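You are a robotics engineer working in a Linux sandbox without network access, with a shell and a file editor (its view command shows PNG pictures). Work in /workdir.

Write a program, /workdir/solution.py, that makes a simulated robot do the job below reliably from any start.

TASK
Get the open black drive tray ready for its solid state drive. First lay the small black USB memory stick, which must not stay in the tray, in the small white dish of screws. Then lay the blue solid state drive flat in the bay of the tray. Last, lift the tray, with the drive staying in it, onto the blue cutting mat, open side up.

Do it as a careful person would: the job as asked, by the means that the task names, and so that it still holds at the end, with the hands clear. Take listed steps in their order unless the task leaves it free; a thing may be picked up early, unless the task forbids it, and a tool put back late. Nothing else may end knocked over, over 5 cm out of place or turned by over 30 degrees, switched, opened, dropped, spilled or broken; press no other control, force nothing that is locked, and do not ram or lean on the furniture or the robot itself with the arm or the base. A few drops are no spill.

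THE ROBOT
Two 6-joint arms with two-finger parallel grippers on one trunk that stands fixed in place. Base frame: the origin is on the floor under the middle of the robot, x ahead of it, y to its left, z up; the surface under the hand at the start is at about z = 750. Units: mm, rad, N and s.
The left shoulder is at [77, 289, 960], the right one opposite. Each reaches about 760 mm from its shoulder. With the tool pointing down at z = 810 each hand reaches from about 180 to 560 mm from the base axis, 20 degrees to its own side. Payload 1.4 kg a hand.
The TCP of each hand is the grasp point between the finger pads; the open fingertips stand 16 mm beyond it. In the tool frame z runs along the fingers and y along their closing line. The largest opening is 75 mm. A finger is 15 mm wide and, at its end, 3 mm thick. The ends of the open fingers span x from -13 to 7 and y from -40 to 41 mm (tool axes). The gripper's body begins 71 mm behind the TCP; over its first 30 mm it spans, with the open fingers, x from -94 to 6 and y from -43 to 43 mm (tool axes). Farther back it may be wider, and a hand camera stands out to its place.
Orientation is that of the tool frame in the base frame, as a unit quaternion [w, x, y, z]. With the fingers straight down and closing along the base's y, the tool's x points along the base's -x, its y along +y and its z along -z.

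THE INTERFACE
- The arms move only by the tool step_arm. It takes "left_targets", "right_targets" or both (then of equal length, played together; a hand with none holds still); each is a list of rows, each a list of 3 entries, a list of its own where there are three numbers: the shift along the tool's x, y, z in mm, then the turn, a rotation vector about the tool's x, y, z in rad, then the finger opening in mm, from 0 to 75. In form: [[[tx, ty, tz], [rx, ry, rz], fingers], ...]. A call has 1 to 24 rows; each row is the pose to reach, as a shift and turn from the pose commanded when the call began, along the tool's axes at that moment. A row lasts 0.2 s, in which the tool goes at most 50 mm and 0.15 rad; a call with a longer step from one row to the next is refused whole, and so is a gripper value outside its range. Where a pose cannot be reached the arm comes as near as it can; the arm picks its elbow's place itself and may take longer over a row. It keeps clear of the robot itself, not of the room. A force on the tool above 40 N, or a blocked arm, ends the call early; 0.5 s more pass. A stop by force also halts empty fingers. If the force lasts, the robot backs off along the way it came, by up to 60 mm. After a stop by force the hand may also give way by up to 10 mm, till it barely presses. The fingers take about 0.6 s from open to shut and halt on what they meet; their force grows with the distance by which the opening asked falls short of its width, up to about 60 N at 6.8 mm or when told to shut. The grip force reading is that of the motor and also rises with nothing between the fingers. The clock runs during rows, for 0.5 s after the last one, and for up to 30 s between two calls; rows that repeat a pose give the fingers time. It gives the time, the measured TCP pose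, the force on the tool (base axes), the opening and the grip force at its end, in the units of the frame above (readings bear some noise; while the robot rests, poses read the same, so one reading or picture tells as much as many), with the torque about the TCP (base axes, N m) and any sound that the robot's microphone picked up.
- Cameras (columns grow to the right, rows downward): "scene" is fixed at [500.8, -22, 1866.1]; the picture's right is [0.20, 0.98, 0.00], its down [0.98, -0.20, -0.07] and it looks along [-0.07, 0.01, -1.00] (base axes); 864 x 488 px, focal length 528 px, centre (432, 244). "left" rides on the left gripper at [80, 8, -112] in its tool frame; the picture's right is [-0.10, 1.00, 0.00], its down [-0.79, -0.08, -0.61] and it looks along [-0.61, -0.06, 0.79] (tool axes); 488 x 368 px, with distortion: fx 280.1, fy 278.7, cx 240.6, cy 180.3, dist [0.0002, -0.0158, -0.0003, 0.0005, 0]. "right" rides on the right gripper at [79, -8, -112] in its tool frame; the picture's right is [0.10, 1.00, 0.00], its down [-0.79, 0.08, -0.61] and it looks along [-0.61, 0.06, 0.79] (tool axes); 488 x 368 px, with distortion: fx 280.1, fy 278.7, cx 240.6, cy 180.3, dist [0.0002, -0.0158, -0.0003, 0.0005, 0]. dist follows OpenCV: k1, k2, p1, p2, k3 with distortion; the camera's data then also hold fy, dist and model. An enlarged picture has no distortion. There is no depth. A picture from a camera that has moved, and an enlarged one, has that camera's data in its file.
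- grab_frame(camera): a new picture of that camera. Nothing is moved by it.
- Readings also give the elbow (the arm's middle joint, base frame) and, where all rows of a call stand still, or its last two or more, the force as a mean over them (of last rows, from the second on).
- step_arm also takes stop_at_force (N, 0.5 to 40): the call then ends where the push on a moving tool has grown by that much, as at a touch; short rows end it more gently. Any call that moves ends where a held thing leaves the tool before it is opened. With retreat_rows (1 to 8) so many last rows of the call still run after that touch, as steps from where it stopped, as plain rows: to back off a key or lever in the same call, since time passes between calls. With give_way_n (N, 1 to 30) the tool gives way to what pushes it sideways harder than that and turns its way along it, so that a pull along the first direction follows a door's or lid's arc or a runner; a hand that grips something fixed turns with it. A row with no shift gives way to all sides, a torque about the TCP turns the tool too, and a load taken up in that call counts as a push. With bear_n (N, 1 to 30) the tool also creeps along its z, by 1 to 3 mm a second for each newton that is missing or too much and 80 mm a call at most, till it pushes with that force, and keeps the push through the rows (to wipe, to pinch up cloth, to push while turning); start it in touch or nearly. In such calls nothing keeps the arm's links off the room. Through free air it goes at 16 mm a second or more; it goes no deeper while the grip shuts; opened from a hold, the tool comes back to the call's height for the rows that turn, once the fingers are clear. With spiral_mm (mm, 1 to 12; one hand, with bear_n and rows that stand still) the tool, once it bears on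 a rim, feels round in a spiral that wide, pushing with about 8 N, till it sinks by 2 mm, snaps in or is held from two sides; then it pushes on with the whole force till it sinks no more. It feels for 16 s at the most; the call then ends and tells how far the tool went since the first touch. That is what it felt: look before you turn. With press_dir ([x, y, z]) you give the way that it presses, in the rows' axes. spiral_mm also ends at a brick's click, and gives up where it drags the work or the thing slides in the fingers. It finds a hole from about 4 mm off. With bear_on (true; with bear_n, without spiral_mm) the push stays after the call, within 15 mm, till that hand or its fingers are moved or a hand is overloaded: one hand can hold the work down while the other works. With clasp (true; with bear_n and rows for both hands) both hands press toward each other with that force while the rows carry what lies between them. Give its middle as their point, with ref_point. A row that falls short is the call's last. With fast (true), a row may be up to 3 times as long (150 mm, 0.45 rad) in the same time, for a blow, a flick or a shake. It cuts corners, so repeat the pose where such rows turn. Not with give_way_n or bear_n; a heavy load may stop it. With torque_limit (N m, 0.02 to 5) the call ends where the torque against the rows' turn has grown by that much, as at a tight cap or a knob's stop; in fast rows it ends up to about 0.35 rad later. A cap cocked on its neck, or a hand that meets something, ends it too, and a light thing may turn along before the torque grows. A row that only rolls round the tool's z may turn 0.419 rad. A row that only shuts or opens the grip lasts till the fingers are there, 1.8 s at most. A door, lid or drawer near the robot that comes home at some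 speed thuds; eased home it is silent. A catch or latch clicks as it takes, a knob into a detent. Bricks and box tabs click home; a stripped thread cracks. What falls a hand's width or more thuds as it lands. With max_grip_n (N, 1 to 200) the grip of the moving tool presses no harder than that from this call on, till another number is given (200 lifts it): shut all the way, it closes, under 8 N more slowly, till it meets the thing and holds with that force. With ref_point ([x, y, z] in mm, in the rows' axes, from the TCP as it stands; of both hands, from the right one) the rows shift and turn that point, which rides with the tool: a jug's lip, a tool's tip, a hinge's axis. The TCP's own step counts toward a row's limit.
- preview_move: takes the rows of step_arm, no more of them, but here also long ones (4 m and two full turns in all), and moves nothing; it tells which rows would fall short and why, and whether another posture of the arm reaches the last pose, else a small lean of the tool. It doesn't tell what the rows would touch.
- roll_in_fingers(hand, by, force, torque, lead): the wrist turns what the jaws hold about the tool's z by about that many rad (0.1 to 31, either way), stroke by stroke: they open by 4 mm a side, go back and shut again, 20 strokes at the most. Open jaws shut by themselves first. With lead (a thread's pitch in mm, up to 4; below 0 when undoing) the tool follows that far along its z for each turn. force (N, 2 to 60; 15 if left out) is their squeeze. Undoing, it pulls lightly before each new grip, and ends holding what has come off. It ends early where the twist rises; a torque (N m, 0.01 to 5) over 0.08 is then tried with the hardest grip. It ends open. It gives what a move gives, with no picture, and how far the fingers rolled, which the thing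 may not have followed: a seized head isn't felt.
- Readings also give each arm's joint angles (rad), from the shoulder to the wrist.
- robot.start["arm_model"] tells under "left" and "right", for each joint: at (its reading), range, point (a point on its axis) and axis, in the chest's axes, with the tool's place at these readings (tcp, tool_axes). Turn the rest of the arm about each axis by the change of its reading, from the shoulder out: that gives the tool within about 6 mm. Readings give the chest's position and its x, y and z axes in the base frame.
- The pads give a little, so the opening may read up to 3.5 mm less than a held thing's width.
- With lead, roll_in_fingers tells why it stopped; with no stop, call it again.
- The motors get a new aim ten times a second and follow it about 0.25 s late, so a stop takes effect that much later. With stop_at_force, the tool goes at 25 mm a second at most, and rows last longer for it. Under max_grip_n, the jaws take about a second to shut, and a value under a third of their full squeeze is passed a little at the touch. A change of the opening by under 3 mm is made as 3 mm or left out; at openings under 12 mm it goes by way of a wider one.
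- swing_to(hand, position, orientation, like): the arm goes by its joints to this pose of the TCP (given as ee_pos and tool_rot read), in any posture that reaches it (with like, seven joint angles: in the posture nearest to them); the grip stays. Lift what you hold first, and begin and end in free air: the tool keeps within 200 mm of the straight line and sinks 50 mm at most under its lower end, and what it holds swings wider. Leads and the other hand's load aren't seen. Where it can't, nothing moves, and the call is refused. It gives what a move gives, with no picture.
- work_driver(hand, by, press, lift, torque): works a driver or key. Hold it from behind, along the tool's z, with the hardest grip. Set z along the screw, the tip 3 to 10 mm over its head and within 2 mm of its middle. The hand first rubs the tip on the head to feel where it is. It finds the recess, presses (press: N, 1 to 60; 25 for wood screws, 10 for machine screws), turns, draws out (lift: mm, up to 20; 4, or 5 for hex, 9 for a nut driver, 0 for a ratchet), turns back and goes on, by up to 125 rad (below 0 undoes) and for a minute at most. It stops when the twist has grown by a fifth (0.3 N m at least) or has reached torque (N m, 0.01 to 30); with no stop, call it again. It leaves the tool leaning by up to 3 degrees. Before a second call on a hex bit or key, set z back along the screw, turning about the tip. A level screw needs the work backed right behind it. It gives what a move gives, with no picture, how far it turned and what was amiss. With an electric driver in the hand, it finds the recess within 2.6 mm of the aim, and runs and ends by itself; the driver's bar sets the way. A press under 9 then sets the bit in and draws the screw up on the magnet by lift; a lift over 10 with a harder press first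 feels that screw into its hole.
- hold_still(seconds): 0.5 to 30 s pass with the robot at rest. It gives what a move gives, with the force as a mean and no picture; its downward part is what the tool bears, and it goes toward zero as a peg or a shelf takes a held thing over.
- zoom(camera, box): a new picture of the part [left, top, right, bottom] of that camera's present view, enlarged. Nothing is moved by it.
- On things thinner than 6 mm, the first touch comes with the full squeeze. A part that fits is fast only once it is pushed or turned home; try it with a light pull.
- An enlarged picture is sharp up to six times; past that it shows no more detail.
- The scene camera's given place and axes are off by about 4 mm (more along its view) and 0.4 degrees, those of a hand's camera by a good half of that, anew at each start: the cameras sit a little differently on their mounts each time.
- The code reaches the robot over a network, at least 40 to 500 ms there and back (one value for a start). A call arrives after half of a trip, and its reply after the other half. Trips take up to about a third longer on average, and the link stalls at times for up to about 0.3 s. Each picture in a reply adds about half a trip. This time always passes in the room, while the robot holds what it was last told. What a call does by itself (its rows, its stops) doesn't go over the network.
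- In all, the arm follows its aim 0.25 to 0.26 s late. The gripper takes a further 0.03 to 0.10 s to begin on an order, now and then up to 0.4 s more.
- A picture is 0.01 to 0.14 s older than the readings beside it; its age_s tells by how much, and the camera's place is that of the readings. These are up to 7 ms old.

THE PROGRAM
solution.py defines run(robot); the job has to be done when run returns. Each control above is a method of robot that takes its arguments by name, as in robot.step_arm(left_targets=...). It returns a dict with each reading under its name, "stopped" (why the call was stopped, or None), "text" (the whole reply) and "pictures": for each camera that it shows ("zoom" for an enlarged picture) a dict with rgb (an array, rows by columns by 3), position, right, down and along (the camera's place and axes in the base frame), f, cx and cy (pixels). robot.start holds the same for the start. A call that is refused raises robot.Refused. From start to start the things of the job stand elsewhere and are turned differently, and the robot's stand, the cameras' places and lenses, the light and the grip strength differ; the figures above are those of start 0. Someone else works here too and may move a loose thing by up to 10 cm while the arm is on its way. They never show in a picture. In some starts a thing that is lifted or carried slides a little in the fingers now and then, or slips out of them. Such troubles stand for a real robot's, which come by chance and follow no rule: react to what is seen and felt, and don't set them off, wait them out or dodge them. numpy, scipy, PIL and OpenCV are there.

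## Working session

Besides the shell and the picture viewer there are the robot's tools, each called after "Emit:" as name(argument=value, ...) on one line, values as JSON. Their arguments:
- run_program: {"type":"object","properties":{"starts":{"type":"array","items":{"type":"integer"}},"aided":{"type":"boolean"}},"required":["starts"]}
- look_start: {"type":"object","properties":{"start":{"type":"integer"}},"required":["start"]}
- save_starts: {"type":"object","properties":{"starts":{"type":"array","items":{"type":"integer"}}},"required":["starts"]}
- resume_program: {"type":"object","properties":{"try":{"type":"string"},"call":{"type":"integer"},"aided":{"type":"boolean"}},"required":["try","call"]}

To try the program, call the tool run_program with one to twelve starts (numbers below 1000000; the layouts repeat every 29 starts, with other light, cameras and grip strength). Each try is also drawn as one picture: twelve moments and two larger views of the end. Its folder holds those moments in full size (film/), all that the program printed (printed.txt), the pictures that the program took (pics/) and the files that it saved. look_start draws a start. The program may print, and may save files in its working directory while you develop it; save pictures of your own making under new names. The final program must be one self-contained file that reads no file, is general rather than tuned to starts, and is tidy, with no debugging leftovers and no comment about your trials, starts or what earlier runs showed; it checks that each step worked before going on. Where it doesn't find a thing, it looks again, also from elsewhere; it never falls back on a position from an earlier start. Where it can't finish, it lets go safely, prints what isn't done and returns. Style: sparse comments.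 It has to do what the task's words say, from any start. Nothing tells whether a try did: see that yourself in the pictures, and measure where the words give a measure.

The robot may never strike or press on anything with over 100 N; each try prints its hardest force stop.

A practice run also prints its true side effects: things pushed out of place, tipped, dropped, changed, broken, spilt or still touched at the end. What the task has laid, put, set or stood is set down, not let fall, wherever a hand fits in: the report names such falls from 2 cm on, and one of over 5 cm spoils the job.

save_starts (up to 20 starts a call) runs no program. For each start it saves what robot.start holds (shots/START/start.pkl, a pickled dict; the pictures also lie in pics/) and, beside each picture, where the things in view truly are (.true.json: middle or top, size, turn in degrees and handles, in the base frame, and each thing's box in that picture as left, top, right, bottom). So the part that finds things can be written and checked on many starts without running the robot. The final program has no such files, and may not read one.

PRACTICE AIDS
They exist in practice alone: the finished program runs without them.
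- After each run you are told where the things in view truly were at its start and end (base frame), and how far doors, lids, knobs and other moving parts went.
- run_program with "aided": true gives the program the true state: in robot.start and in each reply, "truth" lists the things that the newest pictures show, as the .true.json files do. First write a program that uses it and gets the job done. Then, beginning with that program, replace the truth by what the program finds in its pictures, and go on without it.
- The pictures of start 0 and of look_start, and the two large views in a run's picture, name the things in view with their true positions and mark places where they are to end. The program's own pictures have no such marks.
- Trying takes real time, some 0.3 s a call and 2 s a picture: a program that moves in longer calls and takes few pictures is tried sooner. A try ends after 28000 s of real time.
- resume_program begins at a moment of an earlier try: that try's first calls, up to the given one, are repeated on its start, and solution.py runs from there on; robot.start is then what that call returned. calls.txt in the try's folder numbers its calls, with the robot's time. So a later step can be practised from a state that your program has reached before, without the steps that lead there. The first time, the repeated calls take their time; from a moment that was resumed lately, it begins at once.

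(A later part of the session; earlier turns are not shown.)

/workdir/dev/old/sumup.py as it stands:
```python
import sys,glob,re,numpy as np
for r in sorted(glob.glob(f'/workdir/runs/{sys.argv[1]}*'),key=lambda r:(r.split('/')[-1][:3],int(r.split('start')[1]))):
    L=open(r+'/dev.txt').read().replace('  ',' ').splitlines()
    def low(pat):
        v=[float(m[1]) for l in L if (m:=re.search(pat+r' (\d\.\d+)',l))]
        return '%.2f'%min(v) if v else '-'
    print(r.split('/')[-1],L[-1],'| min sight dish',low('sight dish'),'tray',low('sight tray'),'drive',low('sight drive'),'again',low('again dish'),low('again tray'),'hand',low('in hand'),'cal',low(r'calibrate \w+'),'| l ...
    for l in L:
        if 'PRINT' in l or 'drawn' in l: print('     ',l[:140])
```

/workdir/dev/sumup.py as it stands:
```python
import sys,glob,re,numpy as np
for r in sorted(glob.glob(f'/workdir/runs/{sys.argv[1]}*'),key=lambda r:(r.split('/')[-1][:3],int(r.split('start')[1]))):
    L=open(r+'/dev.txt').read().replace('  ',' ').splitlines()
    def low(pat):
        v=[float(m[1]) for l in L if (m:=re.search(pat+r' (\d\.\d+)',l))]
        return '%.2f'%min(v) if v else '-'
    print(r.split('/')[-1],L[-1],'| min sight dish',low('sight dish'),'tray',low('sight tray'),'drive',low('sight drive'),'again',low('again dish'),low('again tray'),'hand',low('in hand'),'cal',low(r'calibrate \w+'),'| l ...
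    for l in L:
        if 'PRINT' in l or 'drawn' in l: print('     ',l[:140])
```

Emit:
run_program(starts=[27,28,21,25,29,30], aided=true)

```text
start 27: the program ran to its end; ended at 302 s after 193 calls; force stops 0; side effects: none; picture: runs/015_start27/film.png
truly, at the start (base frame, mm): usb stick middle [270.0, 19.0, 759.0], turned -160.0 degrees; white screw dish top [315.0, -267.0, 751.0], turned -18.0 degrees; solid state drive middle [268.0, 228.0, 753.0], turned -147.0 degrees; black enclosure tray bay top [269.0, 23.0, 755.0], turned 110.0 degrees; enclosure tray middle [263.0, 38.0, 766.0], turned 110.0 degrees; blue cutting mat top [650.0, -50.0, 753.0], turned -90.0 degrees; drive screw middle [293.0, -251.0, 755.0], turned 9.0 degrees; drive screw middle [311.0, -260.0, 754.0], turned -176.0 degrees; drive screw middle [325.0, -260.0, 754.0], turned -165.0 degrees; screw dish middle [315.0, -267.0, 756.0], turned -18.0 degrees; drive screw middle [287.0, -267.0, 754.0], turned 91.0 degrees; drive screw middle [340.0, -268.0, 755.0], turned 70.0 degrees; drive screw middle [306.0, -273.0, 755.0], turned 20.0 degrees; drive screw middle [325.0, -277.0, 754.0], turned -123.0 degrees; drive screw middle [338.0, -281.0, 754.0], turned 119.0 degrees; black enclosure power switch middle [223.0, 124.0, 767.0], turned to -12.0 degrees (shut -12.0, open 12.0)
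truly, at the end (base frame, mm): usb stick middle [308.0, -266.0, 762.0], turned 162.0 degrees; white screw dish top [315.0, -267.0, 751.0], turned -18.0 degrees; solid state drive middle [650.0, 68.0, 761.0], turned 179.0 degrees; black enclosure tray bay top [649.0, 69.0, 758.0], turned 179.0 degrees; enclosure tray middle [633.0, 69.0, 769.0], turned 179.0 degrees; blue cutting mat top [650.0, -50.0, 753.0], turned -90.0 degrees; screw dish middle [315.0, -267.0, 756.0], turned -18.0 degrees; hard drive middle [525.0, 570.0, 763.0], turned -95.0 degrees; hard drive middle [535.0, 375.0, 763.0], turned -86.0 degrees; square usb plug middle [546.0, -531.0, 756.0], turned 160.0 degrees; screwdriver middle [574.0, -398.0, 757.0], turned -153.0 degrees
truly, parts that move: black enclosure power switch turns from -12 (shut) to 12 (open) degrees: -12 at the start, -12 to -12 on the way, -12 at the end
dropped on purpose
the stick is not in the fingers

start 28: the program ran to its end; ended at 225 s after 152 calls; force stops 0; side effects: none; picture: runs/015_start28/film.png
truly, at the start (base frame, mm): usb stick middle [280.0, 8.0, 759.0], turned 86.0 degrees; white screw dish top [314.0, -252.0, 751.0], turned 46.0 degrees; solid state drive middle [338.0, 180.0, 753.0], turned 131.0 degrees; black enclosure tray bay top [284.0, 8.0, 755.0], turned -4.0 degrees; enclosure tray middle [300.0, 7.0, 766.0], turned -4.0 degrees; blue cutting mat top [650.0, -50.0, 753.0], turned -90.0 degrees; drive screw middle [326.0, -229.0, 755.0], turned 134.0 degrees; drive screw middle [337.0, -238.0, 754.0], turned -177.0 degrees; drive screw middle [313.0, -240.0, 754.0], turned -101.0 degrees; drive screw middle [327.0, -247.0, 754.0], turned -59.0 degrees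; screw dish middle [314.0, -252.0, 756.0], turned 46.0 degrees; drive screw middle [306.0, -253.0, 754.0], turned -112.0 degrees; drive screw middle [316.0, -262.0, 755.0], turned 84.0 degrees; drive screw middle [302.0, -277.0, 754.0], turned 155.0 degrees; screwdriver middle [574.0, -398.0, 757.0], turned -153.0 degrees; cutting mat middle [649.0, -49.0, 751.0], turned -90.0 degrees
truly, at the end (base frame, mm): usb stick middle [311.0, -252.0, 762.0], turned -133.0 degrees; white screw dish top [314.0, -252.0, 751.0], turned 46.0 degrees; solid state drive middle [591.0, -117.0, 761.0], turned 91.0 degrees; black enclosure tray bay top [590.0, -117.0, 758.0], turned -90.0 degrees; enclosure tray middle [590.0, -133.0, 769.0], turned -90.0 degrees; blue cutting mat top [650.0, -50.0, 753.0], turned -90.0 degrees; screw dish middle [314.0, -252.0, 756.0], turned 46.0 degrees; hard drive middle [525.0, 570.0, 763.0], turned -95.0 degrees; square usb plug middle [546.0, -531.0, 756.0], turned 160.0 degrees; screwdriver middle [574.0, -398.0, 757.0], turned -153.0 degrees; hard drive middle [535.0, 375.0, 763.0], turned -86.0 degrees; plastic backing card middle [520.0, 735.0, 750.0], turned 0.0 degrees
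truly, parts that move: black enclosure power switch turns from -12 (shut) to 12 (open) degrees: -12 at the start, -12 to -12 on the way, -12 at the end
dropped on purpose
the left arm stopped short: stopped in row 2 (left hand): the held thing left the tool; the commanded pose is now the measured one

start 21: the program ran to its end; ended at 270 s after 152 calls; force stops 0; side effects: none; picture: runs/015_start21/film.png
truly, at the start (base frame, mm): usb stick middle [352.0, 68.0, 759.0], turned -41.0 degrees; white screw dish top [286.0, -154.0, 751.0], turned -164.0 degrees; solid state drive middle [260.0, 241.0, 753.0], turned 138.0 degrees; black enclosure tray bay top [350.0, 65.0, 755.0], turned -131.0 degrees; enclosure tray middle [339.0, 53.0, 766.0], turned -131.0 degrees; blue cutting mat top [650.0, 0.0, 753.0], turned -90.0 degrees; drive screw middle [309.0, -139.0, 754.0], turned -55.0 degrees; black enclosure power switch middle [283.0, -24.0, 767.0], turned to -12.0 degrees (shut -12.0, open 12.0); drive screw middle [290.0, -144.0, 755.0], turned -126.0 degrees; drive screw middle [314.0, -155.0, 755.0], turned -137.0 degrees; drive screw middle [293.0, -157.0, 754.0], turned 38.0 degrees; screw dish middle [286.0, -154.0, 756.0], turned -164.0 degrees; drive screw middle [272.0, -152.0, 754.0], turned 91.0 degrees; drive screw middle [281.0, -165.0, 754.0], turned 49.0 degrees; drive screw middle [259.0, -155.0, 754.0], turned -28.0 degrees; drive screw middle [265.0, -168.0, 755.0], turned -76.0 degrees
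truly, at the end (base frame, mm): usb stick middle [281.0, -155.0, 762.0], turned -164.0 degrees; white screw dish top [286.0, -154.0, 751.0], turned -164.0 degrees; solid state drive middle [592.0, 97.0, 761.0], turned 90.0 degrees; black enclosure tray bay top [591.0, 97.0, 758.0], turned -90.0 degrees; enclosure tray middle [591.0, 81.0, 769.0], turned -90.0 degrees; blue cutting mat top [650.0, 0.0, 753.0], turned -90.0 degrees; hard drive middle [535.0, 425.0, 763.0], turned -86.0 degrees; hard drive middle [525.0, 620.0, 763.0], turned -95.0 degrees; square usb plug middle [546.0, -481.0, 756.0], turned 160.0 degrees; screwdriver middle [574.0, -348.0, 757.0], turned -153.0 degrees; screw dish middle [286.0, -154.0, 756.0], turned -164.0 degrees; drive screw middle [310.0, -138.0, 754.0], turned -55.0 degrees
truly, parts that move: black enclosure power switch turns from -12 (shut) to 12 (open) degrees: -12 at the start, -12 to -12 on the way, -12 at the end; grey enclosure power switch turns from -12 (shut) to 12 (open) degrees: -12 at the start, -12 to -12 on the way, -12 at the end
dropped on purpose

start 25: the program ran to its end; ended at 489 s after 269 calls; force stops 0; side effects: none; picture: runs/015_start25/film.png
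truly, at the start (base frame, mm): usb stick middle [415.0, -56.0, 759.0], turned -2.0 degrees; white screw dish top [294.0, -277.0, 751.0], turned 86.0 degrees; solid state drive middle [234.0, 197.0, 753.0], turned 60.0 degrees; black enclosure tray bay top [415.0, -60.0, 755.0], turned -92.0 degrees; enclosure tray middle [414.0, -76.0, 766.0], turned -92.0 degrees; blue cutting mat top [650.0, -50.0, 753.0], turned -90.0 degrees; drive screw middle [302.0, -284.0, 755.0], turned 124.0 degrees; drive screw middle [301.0, -265.0, 754.0], turned -19.0 degrees; drive screw middle [300.0, -304.0, 754.0], turned -165.0 degrees; drive screw middle [302.0, -251.0, 754.0], turned -138.0 degrees; screw dish middle [294.0, -277.0, 756.0], turned 86.0 degrees; drive screw middle [288.0, -283.0, 754.0], turned -72.0 degrees; drive screw middle [285.0, -269.0, 754.0], turned -61.0 degrees; drive screw middle [288.0, -252.0, 755.0], turned 174.0 degrees; black enclosure power switch middle [419.0, -171.0, 767.0], turned to -12.0 degrees (shut -12.0, open 12.0); screwdriver middle [574.0, -398.0, 757.0], turned -153.0 degrees
truly, at the end (base frame, mm): usb stick middle [293.0, -278.0, 762.0], turned 84.0 degrees; white screw dish top [294.0, -277.0, 751.0], turned 86.0 degrees; solid state drive middle [233.0, 197.0, 753.0], turned 60.0 degrees; black enclosure tray bay top [414.0, -59.0, 755.0], turned -92.0 degrees; enclosure tray middle [414.0, -75.0, 766.0], turned -92.0 degrees; blue cutting mat top [650.0, -50.0, 753.0], turned -90.0 degrees; screw dish middle [294.0, -277.0, 756.0], turned 86.0 degrees; drive screw middle [288.0, -252.0, 755.0], turned 174.0 degrees; drive screw middle [302.0, -251.0, 754.0], turned -138.0 degrees; square usb plug middle [546.0, -531.0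, 756.0], turned 160.0 degrees; hard drive middle [535.0, 375.0, 763.0], turned -86.0 degrees; screwdriver middle [574.0, -398.0, 757.0], turned -153.0 degrees
truly, parts that move: black enclosure power switch turns from -12 (shut) to 12 (open) degrees: -12 at the start, -12 to -12 on the way, -12 at the end
dropped on purpose
the stick is not where it was
the left arm stopped short: out of reach
the left arm stopped short: out of reach
the left arm stopped short: out of reach
the left arm stopped short: out of reach
the left arm stopped short: out of reach
the left arm stopped short: out of reach
the left arm stopped short: out of reach
the left arm stopped short: out of reach
the left arm stopped short: out of reach
the left arm stopped short: out of reach
the left arm stopped short: out of reach
Not done: the drive is not in the bay
Not done: the tray is not on the mat

start 29: the program ran to its end; ended at 229 s after 165 calls; force stops 0; side effects: none; picture: runs/015_start29/film.png
truly, at the start (base frame, mm): usb stick middle [388.0, 21.0, 759.0], turned -129.0 degrees; white screw dish top [304.0, -323.0, 751.0], turned -174.0 degrees; solid state drive middle [303.0, 321.0, 753.0], turned -89.0 degrees; black enclosure tray bay top [385.0, 24.0, 755.0], turned 141.0 degrees; enclosure tray middle [372.0, 34.0, 766.0], turned 141.0 degrees; blue cutting mat top [650.0, -50.0, 753.0], turned -90.0 degrees; black enclosure power switch middle [293.0, 87.0, 767.0], turned to -12.0 degrees (shut -12.0, open 12.0); drive screw middle [309.0, -314.0, 755.0], turned -136.0 degrees; drive screw middle [277.0, -319.0, 754.0], turned -38.0 degrees; drive screw middle [291.0, -318.0, 754.0], turned 81.0 degrees; screw dish middle [304.0, -323.0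, 756.0], turned -174.0 degrees; drive screw middle [310.0, -327.0, 754.0], turned 28.0 degrees; drive screw middle [280.0, -333.0, 755.0], turned -86.0 degrees; drive screw middle [297.0, -333.0, 754.0], turned 39.0 degrees; drive screw middle [331.0, -329.0, 755.0], turned -147.0 degrees; hard drive middle [535.0, 375.0, 763.0], turned -86.0 degrees
truly, at the end (base frame, mm): usb stick middle [306.0, -323.0, 762.0], turned 5.0 degrees; white screw dish top [304.0, -323.0, 751.0], turned -174.0 degrees; solid state drive middle [591.0, -143.0, 761.0], turned -89.0 degrees; black enclosure tray bay top [589.0, -142.0, 758.0], turned 90.0 degrees; enclosure tray middle [589.0, -126.0, 769.0], turned 90.0 degrees; blue cutting mat top [650.0, -50.0, 753.0], turned -90.0 degrees; drive screw middle [277.0, -319.0, 754.0], turned -38.0 degrees; drive screw middle [291.0, -318.0, 754.0], turned 81.0 degrees; screw dish middle [304.0, -323.0, 756.0], turned -174.0 degrees; drive screw middle [331.0, -329.0, 755.0], turned -147.0 degrees; drive screw middle [309.0, -314.0, 755.0], turned -136.0 degrees; drive screw middle [330.0, -312.0, 754.0], turned -65.0 degrees; hard drive middle [525.0, 570.0, 763.0], turned -95.0 degrees; square usb plug middle [546.0, -531.0, 756.0], turned 160.0 degrees; screwdriver middle [574.0, -398.0, 757.0], turned -153.0 degrees; hard drive middle [535.0, 375.0, 763.0], turned -86.0 degrees
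truly, parts that move: black enclosure power switch turns from -12 (shut) to 12 (open) degrees: -12 at the start, -12 to -12 on the way, -12 at the end; grey enclosure power switch turns from -12 (shut) to 12 (open) degrees: -12 at the start, -12 to -12 on the way, -12 at the end; screw box lid turns from 0 (shut) to 150 (open) degrees: -0 at the start, -0 to -0 on the way, -0 at the end
dropped on purpose

start 30: the program ran to its end; ended at 805 s after 413 calls; force stops 0; side effects: none; picture: runs/015_start30/film.png
truly, at the start (base frame, mm): usb stick middle [264.0, 64.0, 759.0], turned -177.0 degrees; white screw dish top [342.0, -90.0, 751.0], turned 144.0 degrees; solid state drive middle [381.0, 328.0, 753.0], turned -178.0 degrees; black enclosure tray bay top [264.0, 68.0, 755.0], turned 93.0 degrees; enclosure tray middle [263.0, 84.0, 766.0], turned 93.0 degrees; blue cutting mat top [650.0, 0.0, 753.0], turned -90.0 degrees; drive screw middle [325.0, -69.0, 754.0], turned -79.0 degrees; drive screw middle [318.0, -82.0, 755.0], turned -128.0 degrees; screw dish middle [342.0, -90.0, 756.0], turned 144.0 degrees; drive screw middle [352.0, -87.0, 755.0], turned -178.0 degrees; drive screw middle [344.0, -98.0, 754.0], turned -14.0 degrees; hard drive middle [535.0, 425.0, 763.0], turned -86.0 degrees; cutting mat middle [649.0, 1.0, 751.0], turned -90.0 degrees
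truly, at the end (base frame, mm): usb stick middle [286.0, -31.0, 754.0], turned 154.0 degrees; white screw dish top [342.0, -90.0, 751.0], turned 144.0 degrees; solid state drive middle [381.0, 328.0, 753.0], turned -178.0 degrees; black enclosure tray bay top [264.0, 68.0, 755.0], turned 93.0 degrees; enclosure tray middle [263.0, 84.0, 766.0], turned 93.0 degrees; blue cutting mat top [650.0, 0.0, 753.0], turned -90.0 degrees; hard drive middle [535.0, 425.0, 763.0], turned -86.0 degrees; square usb plug middle [546.0, -481.0, 756.0], turned 160.0 degrees; screwdriver middle [574.0, -348.0, 757.0], turned -153.0 degrees
truly, parts that move: black enclosure power switch turns from -12 (shut) to 12 (open) degrees: -12 at the start, -12 to -12 on the way, -12 at the end; screw box lid turns from 0 (shut) to 150 (open) degrees: -0 at the start, -0 to -0 on the way, -0 at the end
dropped on purpose
the stick was not found
the stick was not found
the stick was not found
the stick was not found
the stick was not found
the stick was not found
the stick was not found
the stick was not found
the stick was not found
the stick was not found
the stick was not found
the stick was not found
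the stick was not found
the stick was not found
Not done: the USB stick is not in the dish
Not done: the drive is not in the bay
Not done: the tray is not on the mat
```

```bash
cd /workdir/dev; python3 sumup.py 015 | cut -c1-220 | head -50; echo; sed -n 1,200p ../runs/015_start25/dev.txt | cut -c1-230 | sed 's/  */ /g' | head -110
```

```text
015_start21 152 265s cpu 19 | min sight dish 0.93 tray 0.81 drive 0.96 again 0.89 0.79 hand 0.72 cal 0.90 | lowers 9 hovers 8 plans 4 sweeps 0
      29 53s PRINT dropped on purpose
015_start25 269 486s cpu 52 | min sight dish 0.90 tray 0.83 drive 0.93 again 0.89 - hand 0.72 cal 0.84 | lowers 4 hovers 17 plans 15 sweeps 0
      31 47s PRINT dropped on purpose
      49 74s PRINT the stick is not where it was
      115 166s PRINT the left arm stopped short: out of reach
      129 196s PRINT the left arm stopped short: out of reach
      144 227s PRINT the left arm stopped short: out of reach
      159 258s PRINT the left arm stopped short: out of reach
      174 289s PRINT the left arm stopped short: out of reach
      188 320s PRINT the left arm stopped short: out of reach
      202 350s PRINT the left arm stopped short: out of reach
      217 381s PRINT the left arm stopped short: out of reach
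      232 412s PRINT the left arm stopped short: out of reach
      247 443s PRINT the left arm stopped short: out of reach
      262 474s PRINT the left arm stopped short: out of reach
      269 486s PRINT Not done: the drive is not in the bay
      269 486s PRINT Not done: the tray is not on the mat
015_start27 193 298s cpu 25 | min sight dish 0.91 tray 0.79 drive 0.99 again 0.87 0.80 hand 0.69 cal 0.81 | lowers 11 hovers 10 plans 7 sweeps 0
      31 49s PRINT dropped on purpose
      58 91s drawn [341.4 -81. 779.2] [-2. -3.  9.3]
      77 124s PRINT the stick is not in the fingers
015_start28 152 222s cpu 18 | min sight dish 0.86 tray 0.79 drive 0.96 again 0.90 0.82 hand 0.58 cal 0.83 | lowers 9 hovers 11 plans 4 sweeps 0
      32 46s PRINT dropped on purpose
      116 161s PRINT the left arm stopped short: stopped in row 2 (left hand): the held thing left the tool; the commanded pose is now the measure
015_start29 165 224s cpu 26 | min sight dish 0.88 tray 0.82 drive 0.94 again 0.90 0.70 hand 0.50 cal 0.88 | lowers 9 hovers 8 plans 4 sweeps 2
      32 46s PRINT dropped on purpose
015_start30 413 805s cpu 88 | min sight dish 0.81 tray 0.81 drive - again - - hand 0.73 cal 0.78 | lowers 1 hovers 2 plans 1 sweeps 56
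      31 45s PRINT dropped on purpose
      63 110s PRINT the stick was not found
      90 163s PRINT the stick was not found
      117 216s PRINT the stick was not found
      144 270s PRINT the stick was not found
      170 323s PRINT the stick was not found
      197 376s PRINT the stick was not found
      224 430s PRINT the stick was not found
      251 484s PRINT the stick was not found
      278 538s PRINT the stick was not found
      305 591s PRINT the stick was not found
      332 645s PRINT the stick was not found
      359 698s PRINT the stick was not found
      386 752s PRINT the stick was not found
      413 805s PRINT the stick was not found
      413 805s PRINT Not done: the USB stick is not in the dish
      413 805s PRINT Not done: the drive is not in the bay
      413 805s PRINT Not done: the tray is not on the mat

3 9s area dish [390 0] 0.0 @[432.8 -17.7 756.6] -1.9
4 9s area dish [390 330] 0.23 @[246.5 198.5 739.2] 59.8
5 9s area dish [ 390 -330] 0.86 @[ 303.9 -274.6 755.7] 85.9
6 9s close dish 0.91 @[ 305.2 -269.5 764.6] 85.8
7 9s area tray [390 0] 0.87 @[422.4 -78.3 746.1] -91.7
8 9s close tray 0.87 @[422.3 -77.4 747.9] -91.7
8 9s beside stick dish 0.43 [28.2 23.1 5. ] @[ 284.3 -239.6 769.6] 85.3
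9 9s leaning stick 0.39 0.39 [35.4 22.4 10.4] tilt [ -1. -15.] @[ 285.6 -232.5 775. ] 83.0
9 9s beside stick tray 0.69 [-20.5 0.1 5. ] @[423. -56.9 752.9] -2.2
9 9s plan stick right 0.73 pitch 0 on [-5. 0. 2.5] at [418. -57. 774.] -2 to [ 305. -269. 758.] 86 ease 1.0
12 19s drift right [-0.23 -0.15 -0.21] [-0.3 0.1 -0.9]
12 19s calibrate right 0.9 [-0.4 0.3 -1.4] @[-0.4 0.3 -1.4] 0.0
14 23s drift right [ 0.04 -0.33 0.19] [2.5 0.5 1.4]
14 23s sight dish 0.91 shift [-12.2 -11.2 3.8] tilt [1. 1.3] @[ 293.1 -280.7 753.8] 86.6
16 28s drift right [0.17 0.37 0.17] [-0.9 -1.2 1.7]
16 28s sight tray 0.92 shift [-11. 5.4 0.4] tilt [ 0.4 -2. ] @[411.3 -72. 750.4] -90.9
17 28s drift right [-0. 0. -0.] [-0. -0. 0.]
17 28s inside stick 0.78 [ 0.1 -0.1 -0. ] @[412.8 -55.7 755.9] -0.8
19 30s drift right [ 0.24 0.2 -0. ] [-0.9 0.8 -1.3]
19 30s sight tray 0.9 shift [ 0.8 -0.2 0. ] tilt [-0.1 -0.1] @[413.1 -76.3 750.9] -91.0
20 30s drift right [-0. -0. 0.1] [ 0. -0. -0.]
20 30s inside stick 0.76 [-0.1 -0. 0.1] @[413.4 -56. 756. ] -1.0
20 30s miss 40 [-0.4 0.3 -0.8] z 756.0
22 32s drift right [ 0.04 0.36 -0.05] [-0.2 0.3 -0.4]
22 32s sight tray 0.91 shift [-0.1 0.4 0.1] tilt [-0.3 0.2] @[412.8 -76. 751. ] -91.0
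23 32s drift right [ 0.01 -0.01 0.01] [ 0.1 0.1 -0. ]
23 32s inside stick 0.78 [-0.4 -0.2 0.3] @[412.7 -55.7 756.3] -1.0
23 32s miss 12 [-0.4 0.6 -0.2] z 756.3
24 34s lower [-0.4 0.5 0.2]
25 37s gap 17.4
26 39s gap 17.4
27 39s drift right [-0.07 -0.14 -0.27] [1. 0.8 0.9]
27 39s in hand 0.72 [4. 0.2 1.1] [0.2 0.8 0.4] @[413.7 -58.1 790. ] -0.9
28 40s DROP stick 12 at 14
31 47s PRINT dropped on purpose
36 57s area dish [ 295. -278.] 0.92 @[ 305.2 -269.8 764.1] 85.7
37 57s area tray [413. -76.] 0.86 @[422.2 -76.4 748.3] -91.6
37 57s beside stick dish 0.43 [28.3 23. 5. ] @[ 284.4 -239.9 769.1] 84.5
38 57s leaning stick 0.4 0.39 [32. 22.3 12.1] tilt [-0. -0.] @[ 285.3 -236.3 776.2] 85.7
38 57s beside stick tray 0.58 [29. -5.8 5. ] @[ 415.5 -105.3 753.3] -180.0
39 57s area stick [ 376. -183.] 0.41 @[ 408.1 -215.5 751.7] -133.7
40 57s area stick [ 376. -183.] 0.84 @[ 424.9 -220.9 748. ] 46.2
41 57s close stick 0.78 @[ 424.8 -222. 745.6] 46.0
41 57s plan stick right 0.53 pitch 0 on [-5. 0. 2.5] at [ 421. -226. 768.] 46 to [ 305. -270. 758.] 86 ease 1.0
44 69s drift right [-0.28 -0.52 -0.3 ] [2.9 1.1 0. ]
44 69s sight dish 0.91 shift [-9.8 -8. 3.8] tilt [-0.1 0. ] @[ 295.3 -277.8 753.8] 86.6
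46 72s drift right [-0.12 -0.27 0.04] [ 0. -0.8 -0. ]
46 72s sight stick 0.77 shift [-7.6 5. -5.2] tilt [-0.2 0.2] @[ 417.3 -217.1 744.8] 46.8
48 74s drift right [-0.13 -0.2 -0.1 ] [-0.9 -2.4 0.4]
48 74s sight tray 0.91 shift [-12.1 1.9 2.8] tilt [ 0. -1.2] @[410.1 -74.6 752.8] -90.9
49 74s drift right [-0.04 -0.01 -0.03] [ 0. -0.4 0.1]
49 74s inside stick 0.32 [-9.6 -7.7 -0. ] @[ 406.1 -228.6 744.8] 48.0
49 74s PRINT the stick is not where it was
53 83s area dish [ 295. -278.] 0.91 @[ 305.2 -269.8 764.1] 85.7
54 83s area tray [410. -76.] 0.85 @[422.1 -76.3 748.5] -91.7
54 83s beside stick dish 0.42 [28.2 23.1 5. ] @[ 284.3 -239.9 769.1] 84.7
55 83s leaning stick 0.41 0.42 [24.9 23.8 -0.9] tilt [-0. 2.] @[ 283.3 -243.2 763.2] 85.7
55 83s beside stick tray 0.55 [ 60.3 -23.3 5. ] @[ 397.1 -136. 753.5] -178.1
56 83s leaning stick 0.44 0.53 [ 49.9 -35.5 28.3] tilt [-0. -0.] @[ 385.2 -125.2 776.8] 178.1
57 83s area stick [ 417. -217.] 0.26 @[ 448.4 -190.2 750.2] 178.0
58 83s area stick [ 417. -217.] 0.77 @[ 393.2 -312.5 748.1] 42.2
59 83s close stick 0.76 @[ 393.1 -314.1 745.3] 42.1
59 83s plan stick right 0.52 pitch 0 on [-5. 0. 2.5] at [ 389. -317. 768.] 42 to [ 305. -270. 758.] 86 ease 1.0
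62 95s drift right [-0.03 -0.3 0.39] [ 0.8 1.6 -0.6]
62 95s sight dish 0.9 shift [-10.6 -10.3 3.5] tilt [0.2 1.1] @[ 294.5 -280.1 753.5] 86.6
64 98s drift right [0.07 0.26 0.3 ] [ 1.2 -1.4 -0.9]
64 98s sight stick 0.84 shift [-11.1 1.2 3.8] tilt [-0.1 -0. ] @[ 382. -312.9 753.8] 42.7
66 100s drift right [-0.1 0.24 -0.05] [ 0.7 0.8 -0.7]
66 100s sight stick 0.81 shift [-1.3 0.2 1. ] tilt [-0.2 -0.1] @[ 380.6 -312.7 754.8] 42.9
66 100s miss 40 [-0.5 1. 1.6] z 754.8
68 101s drift right [-0.16 -0.04 -0.15] [-1.3 0.1 -1.8]
68 101s sight stick 0.8 shift [ 2.6 2. -5.1] tilt [0.6 0.6] @[ 383.2 -310.7 749.8] 42.9
68 101s miss 12 [ 4.6 0.7 -4.4] z 749.8
70 102s drift right [0.18 0.15 0.11] [-0.6 -0.1 1.6]
70 102s sight stick 0.79 shift [-0.4 0.3 0.4] tilt [1.2 1. ] @[ 382.8 -310.3 750.1] 43.0
70 102s miss 12 [ 1.5 -0.1 1.3] z 750.1
71 104s lower [-1.1 -0. -0.2]
72 107s gap 17.4
73 109s gap 17.4
74 109s drift right [-0.16 0.11 -0.01] [ 0.2 -0.1 2.1]
74 109s in hand 0.76 [-4.5 -0.2 2.2] [0.2 1.2 0.5] @[ 381.3 -312.8 796.7] 43.4
75 113s gap 17.4
76 113s drift right [ 0.08 -0.12 -0.26] [0.6 1.4 0.6]
76 113s in hand 0.78 [-0.6 -0.1 0.9] [ 0. 0.9 -0.1] @[ 297.8 -277.4 798.6] 86.5
77 113s drift right [-0. 0. 0.] [0. 0. 0.]
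77 113s again dish 0.91 shift [-1. -0.5 -0.4] @[ 294. -278.4 753. ] 86.7
79 114s drift right [ 0.2 -0.48 0.02] [-0.6 2. -0.5]
79 114s again dish 0.91 shift [ 0.2 -1.2 -0.2] @[ 294.2 -279.6 752.8] 86.3
80 116s lower [-0.4 -1.2 -0.6]
80 116s gap 17.4
81 116s drift right [ 0. -0.32 0.15] [ 1.6 -0.8 -0.3]
81 116s in hand 0.77 [ 0.3 0. -0.3] [-0.2 -0. -0. ] @[ 293. -279.7 775.7] 86.5
82 116s drift right [0. 0. 0.] [-0. -0. 0.]
82 116s again dish 0.89 shift [-0.6 -0.2 -0.5] @[ 293.6 -279.8 752.3] 86.3
85 120s lower [ 0.1 -0.7 -0.9]
86 121s touch 4.63437880036804 1.6 [ 292.1 -282. 775.9]
87 121s gap 17.4
93 134s area dish [ 295. -278.] 0.91 @[ 305.2 -269.9 764. ] 85.7
94 134s area tray [422. -76.] 0.86 @[422.2 -76.3 748.6] -91.7
94 134s beside stick dish 0.89 [-1.8 1.2 5. ] @[ 303.9 -271.6 769. ] 84.1
94 134s beside stick tray 0.54 [ 59.8 -36.6 5. ] @[ 383.8 -135. 753.6] 178.9
95 134s leaning stick 0.51 0.51 [ 49.2 -20.6 30. ] tilt [-1. -0.] @[ 400.2 -124.9 778.6] 178.7
95 134s beside drive tray 0.0 [-7.2 -6.5 5. ] @[415.9 -69. 753.6] 90.6
96 134s area drive [390 0] 0.81 @[235.2 184.6 749.6] -120.0
97 134s close drive 0.99 @[241.3 195.5 747.8] 59.9
97 134s plan drive left 2.31 pitch 30 on [-2. 0. 3.9] at [244. 201. 768.] -120 to [423. -60. 755.] 88 ease 0.46
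101 145s drift left [-0.11 0.31 0.55] [-1.7 0.4 1.8]
101 145s calibrate left 0.84 [-4. -0.5 1.5] @[-4. -0.5 1.5] -0.1
103 149s drift left [0.17 0.89 0.44] [-1.3 3. 1.2]
103 149s sight tray 0.83 shift [-7.3 -5.8 2.4] tilt [-1.3 0.4] @[414.9 -82.1 752.4] -91.3
```

```bash
cd /workdir/dev; cut -c1-200 ../runs/015_start30/dev.txt | sed 's/  */ /g' | head -60
```

```text
4 10s area dish [390 0] 0.72 @[338.7 -90.7 757.3] -36.4
5 10s close dish 0.82 @[341.5 -87.7 768.6] -36.3
6 10s area tray [390 0] 0.88 @[258.3 82.6 747.3] 92.2
7 10s close tray 0.87 @[259.6 82.9 751.2] 92.3
7 10s beside stick dish 0.29 [-15.7 -22.5 5. ] @[315.5 -96.5 773.7] -40.2
8 10s leaning stick 0.3 0.31 [-14.5 -19.4 11.7] tilt [-6. 4.] @[318.3 -94.7 780.4] -34.4
8 10s beside stick tray 0.7 [-20.2 -0.1 5. ] @[260.4 62.8 756.1] -177.1
8 10s plan stick right 0.83 pitch -8 on [-4.4 -0. 2.5] at [267. 63. 773.] 3 to [341. -88. 758.] 144 ease 1.0
12 21s drift right [-0.4 -0.12 -0.11] [-1.5 -0.3 -0.2]
12 21s calibrate right 0.78 [-4.3 2. -1.5] @[-4.3 2. -1.5] -0.0
14 25s drift right [ 0.11 0.08 -0.16] [-0.9 -0.9 -2.3]
14 25s sight dish 0.81 shift [-2.6 -8.5 3.1] tilt [1.9 1.4] @[338.9 -96.1 753.1] -40.0
16 28s drift right [-0.05 -0.21 0.14] [ 0.3 -0.8 -1.6]
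16 28s sight tray 0.84 shift [ 6.1 -2.8 1.5] tilt [-0.1 -0.3] @[265.7 80.1 751.5] 88.8
17 28s drift right [-0.03 -0.05 0.09] [ 0.3 -0.1 0.1]
17 28s inside stick 0.74 [-0.1 -0.2 0. ] @[265.2 59.6 756.5] 179.2
19 30s drift right [ 0.05 -0.08 0.1 ] [0.3 0.6 0.6]
19 30s sight tray 0.83 shift [ 1.5 -0.2 0.4] tilt [-0.2 0.4] @[266.9 79.3 751.8] 88.6
20 30s drift right [-0.01 0. -0. ] [-0. -0. 0.]
20 30s inside stick 0.67 [ 0.1 0.1 -0. ] @[266.2 59.6 757. ] 178.5
20 30s miss 40 [-1. -0.5 0.4] z 757.0
22 32s drift right [-0.01 0.1 -0.09] [-1.2 0.3 -0.3]
22 32s sight tray 0.81 shift [-0.5 0.5 0. ] tilt [-0.2 0.2] @[266.2 80.2 752. ] 88.7
23 32s drift right [-0.01 -0.01 0.1 ] [0.1 0. 0. ]
23 32s inside stick 0.73 [ 0.1 -0.1 -0. ] @[265.5 60.3 757. ] 178.5
23 32s miss 12 [-0.2 -0.3 -0.4] z 757.0
25 35s lower [-0.7 0. 1.2]
26 38s gap 17.4
27 40s gap 17.4
28 40s drift right [-0.06 0.16 -0.01] [ 0.5 -0.4 -1.2]
28 40s in hand 0.73 [1.5 0.1 3.3] [ 0.3 1.3 -0.1] @[263.7 59.4 794.9] 178.5
28 40s DROP stick 1 at 6
31 45s PRINT dropped on purpose
37 56s area dish [343. -93.] 0.92 @[341.4 -87.7 768.3] -36.2
38 56s area tray [266. 80.] 0.89 @[259.8 82.9 751.9] 92.3
38 56s beside stick dish 0.35 [-65.1 19.6 4.9] @[300.4 -33.4 773.2] -26.5
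39 56s leaning stick 0.36 0.39 [-66.4 16.4 8.8] tilt [ 19. -10.] @[297.5 -35.2 777. ] -28.0
39 56s beside stick tray 0.47 [-113.5 -20.6 5. ] @[284.9 -29.7 756.8] 160.9
40 56s leaning stick 0.38 0.44 [-110.2 -22. 18.7] tilt [19. -7.] @[286.2 -26.3 770.4] 155.0
41 56s area stick [318. -22.] 0.48 @[283.8 -29.5 750.7] 153.0
42 56s area stick [318. -22.] 0.46 @[282.1 -33.3 749.9] 155.0
43 56s close stick 0.47 @[284.1 -29.4 751.8] 152.8
46 67s drift left [ 0.27 0.3 -0.15] [-2.1 0.5 -0.8]
46 67s sweep stick 0.54 @[296.6 -8.7 747.9] -171.1
47 67s drift left [ 0. -0.01 -0. ] [0. 0. 0.1]
47 67s sight stick 0.35 shift [-3.9 -0.1 3.4] tilt [-0.3 0.4] @[292.7 -8.8 751.3] -171.2
51 79s drift right [-0.08 0.05 0.18] [ 0.6 -1.4 -0.6]
51 79s sweep stick 0.58 @[290.8 -33.3 749.3] 150.8
52 79s drift right [ 0.11 0. -0.09] [ 0.1 0. -0.2]
52 79s sight stick 0.45 shift [-3. -7. -1.8] tilt [-0.1 1.1] @[287.9 -40.4 747.5] 159.5
56 91s drift left [-0.02 0.32 -0.05] [-1.2 0.8 0.3]
56 91s sweep stick 0.52 @[280.3 -26.2 745.7] 154.0
57 91s drift left [-0. -0.01 -0. ] [ 0. -0. 0.]
57 91s sight stick 0.53 shift [-0.5 0.2 0.5] tilt [-0.3 -0.2] @[279.8 -26. 746.2] 154.0
61 103s drift right [-0.1 -0.12 -0.04] [-0.5 -0.9 2.4]
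61 103s sweep stick 0.59 @[287.1 -38.4 755.5] 139.5
62 103s drift right [-0.11 0.01 -0.01] [-0.1 -0.1 -0.1]
62 103s sight stick 0.44 shift [ 4.1 5.8 -8.9] tilt [-0.1 -0.2] @[291.2 -32.6 746.6] 151.4
63 110s PRINT the stick was not found
64 110s area dish [341. -88.] 0.91 @[341.3 -87.8 768. ] -36.2
```

```bash
cd /workdir/dev; grep -v drift ../runs/015_start25/dev.txt | cut -c1-420 | sed 's/  */ /g' | awk '$1>=97 && $1<=132'; echo; grep -v drift ../runs/013_start25/dev.txt | cut -c1-200 | sed 's/  */ /g' | grep -A22 "plan drive"; python3 moves.py 015_start25 105-116; cat moves.py q.py
```

```text
97 134s close drive 0.99 @[241.3 195.5 747.8] 59.9
97 134s plan drive left 2.31 pitch 30 on [-2. 0. 3.9] at [244. 201. 768.] -120 to [423. -60. 755.] 88 ease 0.46
101 145s calibrate left 0.84 [-4. -0.5 1.5] @[-4. -0.5 1.5] -0.1
103 149s sight tray 0.83 shift [-7.3 -5.8 2.4] tilt [-1.3 0.4] @[414.9 -82.1 752.4] -91.3
105 153s sight drive 0.97 shift [-9.9 4.7 -1.6] tilt [ 1.2 -0.7] @[231.4 200.2 748.4] 60.1
105 153s plan drive left 2.96 pitch 30 on [18. 0. 3.9] at [247. 221. 766.] -120 to [413. -65. 757.] 89 ease 0.47
107 156s sight tray 0.83 shift [ 2. -1.5 0.7] tilt [-0.9 1. ] @[414.3 -82.8 753.1] -91.2
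109 160s sight drive 0.97 shift [-4.5 2.3 0.1] tilt [ 1.2 -0.8] @[229.4 201.1 748.2] 59.6
111 162s sight drive 0.96 shift [-0.4 -1.1 0.1] tilt [-0. 0.2] @[231.5 198.4 748.2] 60.0
111 162s miss 25 [-1.6 1.1 -1.6] z 748.2
114 165s sight drive 0.93 shift [-0. -0.1 0.5] tilt [0.1 0. ] @[231.5 198.4 748.7] 60.0
114 165s miss 9 [-1.8 -0.2 0.6] z 748.6
115 166s REPLY None {'left hand out of reach, approached as far as the arm can': "row 2 (row 2: the arm would meet the robot's body; short by 5.0 mm and 0.0 rad)"}
115 166s PRINT the left arm stopped short: out of reach
119 178s area dish [ 305. -270.] 0.92 @[ 305.1 -270. 763.8] -94.2
120 178s area tray [413. -81.] 0.85 @[422.2 -76.4 748.2] -91.7
120 178s beside stick dish 0.89 [ 1.8 -1.2 5. ] @[ 303.8 -271.7 768.8] 84.1
120 178s beside stick tray 0.55 [28.9 -2.5 5. ] @[ 418.8 -105.2 753.2] -179.0
120 178s beside drive tray 0.0 [-10. 16.5 5. ] @[438.9 -66.9 753.2] -1.4
121 178s area drive [231. 198.] 0.99 @[240.3 195.8 748.1] 60.3
121 178s plan drive left 2.4 pitch 22 on [30.5 0. 3.2] at [258. 228. 768.] -120 to [423. -60. 755.] 88 ease 0.85
124 189s sight tray 0.86 shift [-7.8 -6.2 3.4] tilt [-1.1 1.1] @[414.3 -82.6 753.4] -91.4
126 193s sight drive 0.97 shift [-10. 4. -1.2] tilt [ 1. -0.6] @[230.3 199.9 748.8] 60.5
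128 195s sight drive 0.96 shift [-1.2 -0.9 0. ] tilt [0. 0.] @[231.3 197.8 748.6] 60.3
128 195s miss 25 [ 0.4 -0.9 0.8] z 748.6
129 196s REPLY None {'left hand out of reach, approached as far as the arm can': "row 2 (row 2: the arm would meet the robot's body; short by 7.0 mm and 0.0 rad)"}
129 196s PRINT the left arm stopped short: out of reach

48 71s plan drive left 2.31 pitch 22 at [253. 217. 768.] -120 to [423. -61. 755.] 88 place 180 ease 0.66
52 80s calibrate left 0.84 [-4. -0.6 1.3] @[-4. -0.6 1.3] -0.1
54 84s sight tray 0.85 shift [-6.4 -5.4 2.3] tilt [-1.4 0.4] @[415.8 -82.4 752.3] -91.4
56 88s sight drive 0.97 shift [-7.7 3.7 -1.6] tilt [ 0.8 -0.4] @[233.5 199.2 748.4] 60.1
58 90s sight drive 0.11 shift [25.8 23.4 6. ] tilt [-2.1 1.9] @[260.9 221.7 754.3] 64.0
59 90s sight drive 0.98 shift [ 79.2 -16.3 1.3] tilt [ 0.1 -0.1] @[314.3 182. 749.5] 64.2
59 90s miss 25 [ 20.1 -78.6 4.4] z 749.7
61 93s sight drive 0.93 shift [-0.5 -1.9 -1.3] tilt [-0.2 0.2] @[313.8 180. 748.4] 64.5
61 93s miss 9 [-2.2 1.7 -0.8] z 748.4
66 97s sight drive 0.92 shift [-0.1 -1.2 0.3] tilt [-0.1 0.1] @[313.6 178.9 748.7] 64.2
66 97s miss 9 [-1.6 -0. 1. ] z 748.7
67 98s lower [-0.5 0.2 0.4]
68 100s gap 69.2
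69 102s gap 69.2
70 102s in hand 0.95 [-0.4 0.1 0.4] [ 0.1 0.2 -0.2] @[314.4 179. 796.9] 64.0
70 102s DROP drive 39 at 35
73 109s PRINT dropped on purpose
79 123s after @[413.1 -81.7 750. ] -91.4
79 123s cpu 9
106 l 13 last [-102.   267.1   73.7] pos [412.2, -39.4, 864.7] F [-3.0, 3.1, 0.5] 75.1 
     want  409  797 -1027 -222  112 1012 | got  411  797 -1026 -221  110 1008 | off    3   12   -9    4    7    9 | miss [1.1 0.5 0.4]
108 l 14 last [ 224.1 -171.6 -131.1] pos [245.7, 219.7, 866.1] F [1.6, -0.9, -1.0] 75.1 
     want -463 -466  762  519  -47 -1042 | got -456 -474  768  512  -51 -1030 | off  -11   -4   -2   11    8  -16 | miss [ 1.2  1.6 -0.2]
110 l 10 last [36.8 24.7 62.3] pos [246.3, 221.9, 792.6] F [0.0, -1.6, 1.0] 75.1 
     want  -44  -79  401 -602  -35  -82 | got  -43  -88  399 -598  -32  -84 | off   -6    4    5   -7   -8   -4 | miss [-1.3  0.  -1.7]
112 l 3 last [ 7.  -3.8 18.3] pos [242.7, 221.7, 772.7] F [0.0, -0.6, 2.1] 75.1 
     want    0   68   25  -91   -8    9 | got    4   73   32 -102   -2   14 | off   -4   11   -4    7  -10   -1 | miss [ 1.8 -0.6  2.2]
113 l 2 last [-0.4  7.8 -7. ] pos [245.0, 222.6, 774.9] F [-0.9, -0.8, -2.2] 75.1 
     want   -3   -5   -7   11   -5   -5 | got   -9   -3  -10   15   -1  -11 | off    1  -10   -7    1   -9    1 | miss [-0.5 -1.5  0. ]
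115 l 3 last [ 3.5 -7.7 14.3] pos [245.2, 222.0, 770.4] F [0.1, 1.1, 2.1] 75.1 
116 l 9 last [ -59.8    0.9 -107.7] pos [243.4, 221.2, 888.7] F [-0.5, 1.0, -2.2] 75.1 
     want   27 -159 -386  723   28   42 | got   25 -159 -378  720   20   35 | off    5  -10  -18    9   11   12 | miss [1.8 0.8 1.3]
import sys; sys.path.insert(0,'/workdir/dev')
from util import *
run=sorted(glob.glob(f'/workdir/runs/{sys.argv[1]}*'))[-1]; a,b=map(int,sys.argv[2].split('-'))
L=pickle.load(open(run+'/log.pkl','rb')); I=lambda v:' '.join('%4d'%round(x*1000) for x in v)
for e in L:
    if a<=e[1]<=b:
        if e[0]=='call' and e[2]=='step_arm':
            side='left' if 'left_targets' in e[3] else 'right'; r=e[4]
            print(e[1],side[0],len(e[3][side+'_targets']),'last',np.round(e[3][side+'_targets'][-1][0],1),'pos',r[side+'_ee_pos'],'F',r[side+'_ft_force'],r[side+'_finger_gap'],(r['stopped'] or '')[:30])
        if e[0]=='move':
            _,n,side,q0,a0,q,a1,q1,lag,sag,miss,rows=e
            print('     want',I(q-q0),'| got',I(q1-q0),'| off',I(a1-q1),'| miss',miss.round(1))
import sys; sys.path.insert(0,'/workdir/dev')
from util import *
run=sorted(glob.glob(f'/workdir/runs/{sys.argv[1]}*'))[-1]; a,b=map(int,sys.argv[2].split('-'))
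L=pickle.load(open(run+'/log.pkl','rb'))
for e in L:
    if a<=e[1]<=b and e[0]=='call' and e[2]=='step_arm':
        side='left' if 'left_targets' in e[3] else 'right'; r=e[4]
        print(e[1],side[0],len(e[3][side+'_targets']),'pos',r[side+'_ee_pos'],'q',r[side+'_joint angles'],'F',r[side+'_ft_force'])
        for k in r:
            if not k.startswith(('left_','right_','chest')) and k not in ('text','time','truth','stopped'): print('      ',k,':',str(r[k])[:400])
        if 'rows' in sys.argv:
            for row in e[3][side+'_targets']: print('          ',np.round(row[0],1),np.round(row[1],3))
```

```bash
cd /workdir/dev; python3 show.py 015_start30 'stick' 38-62 raw
```

```text
15
```

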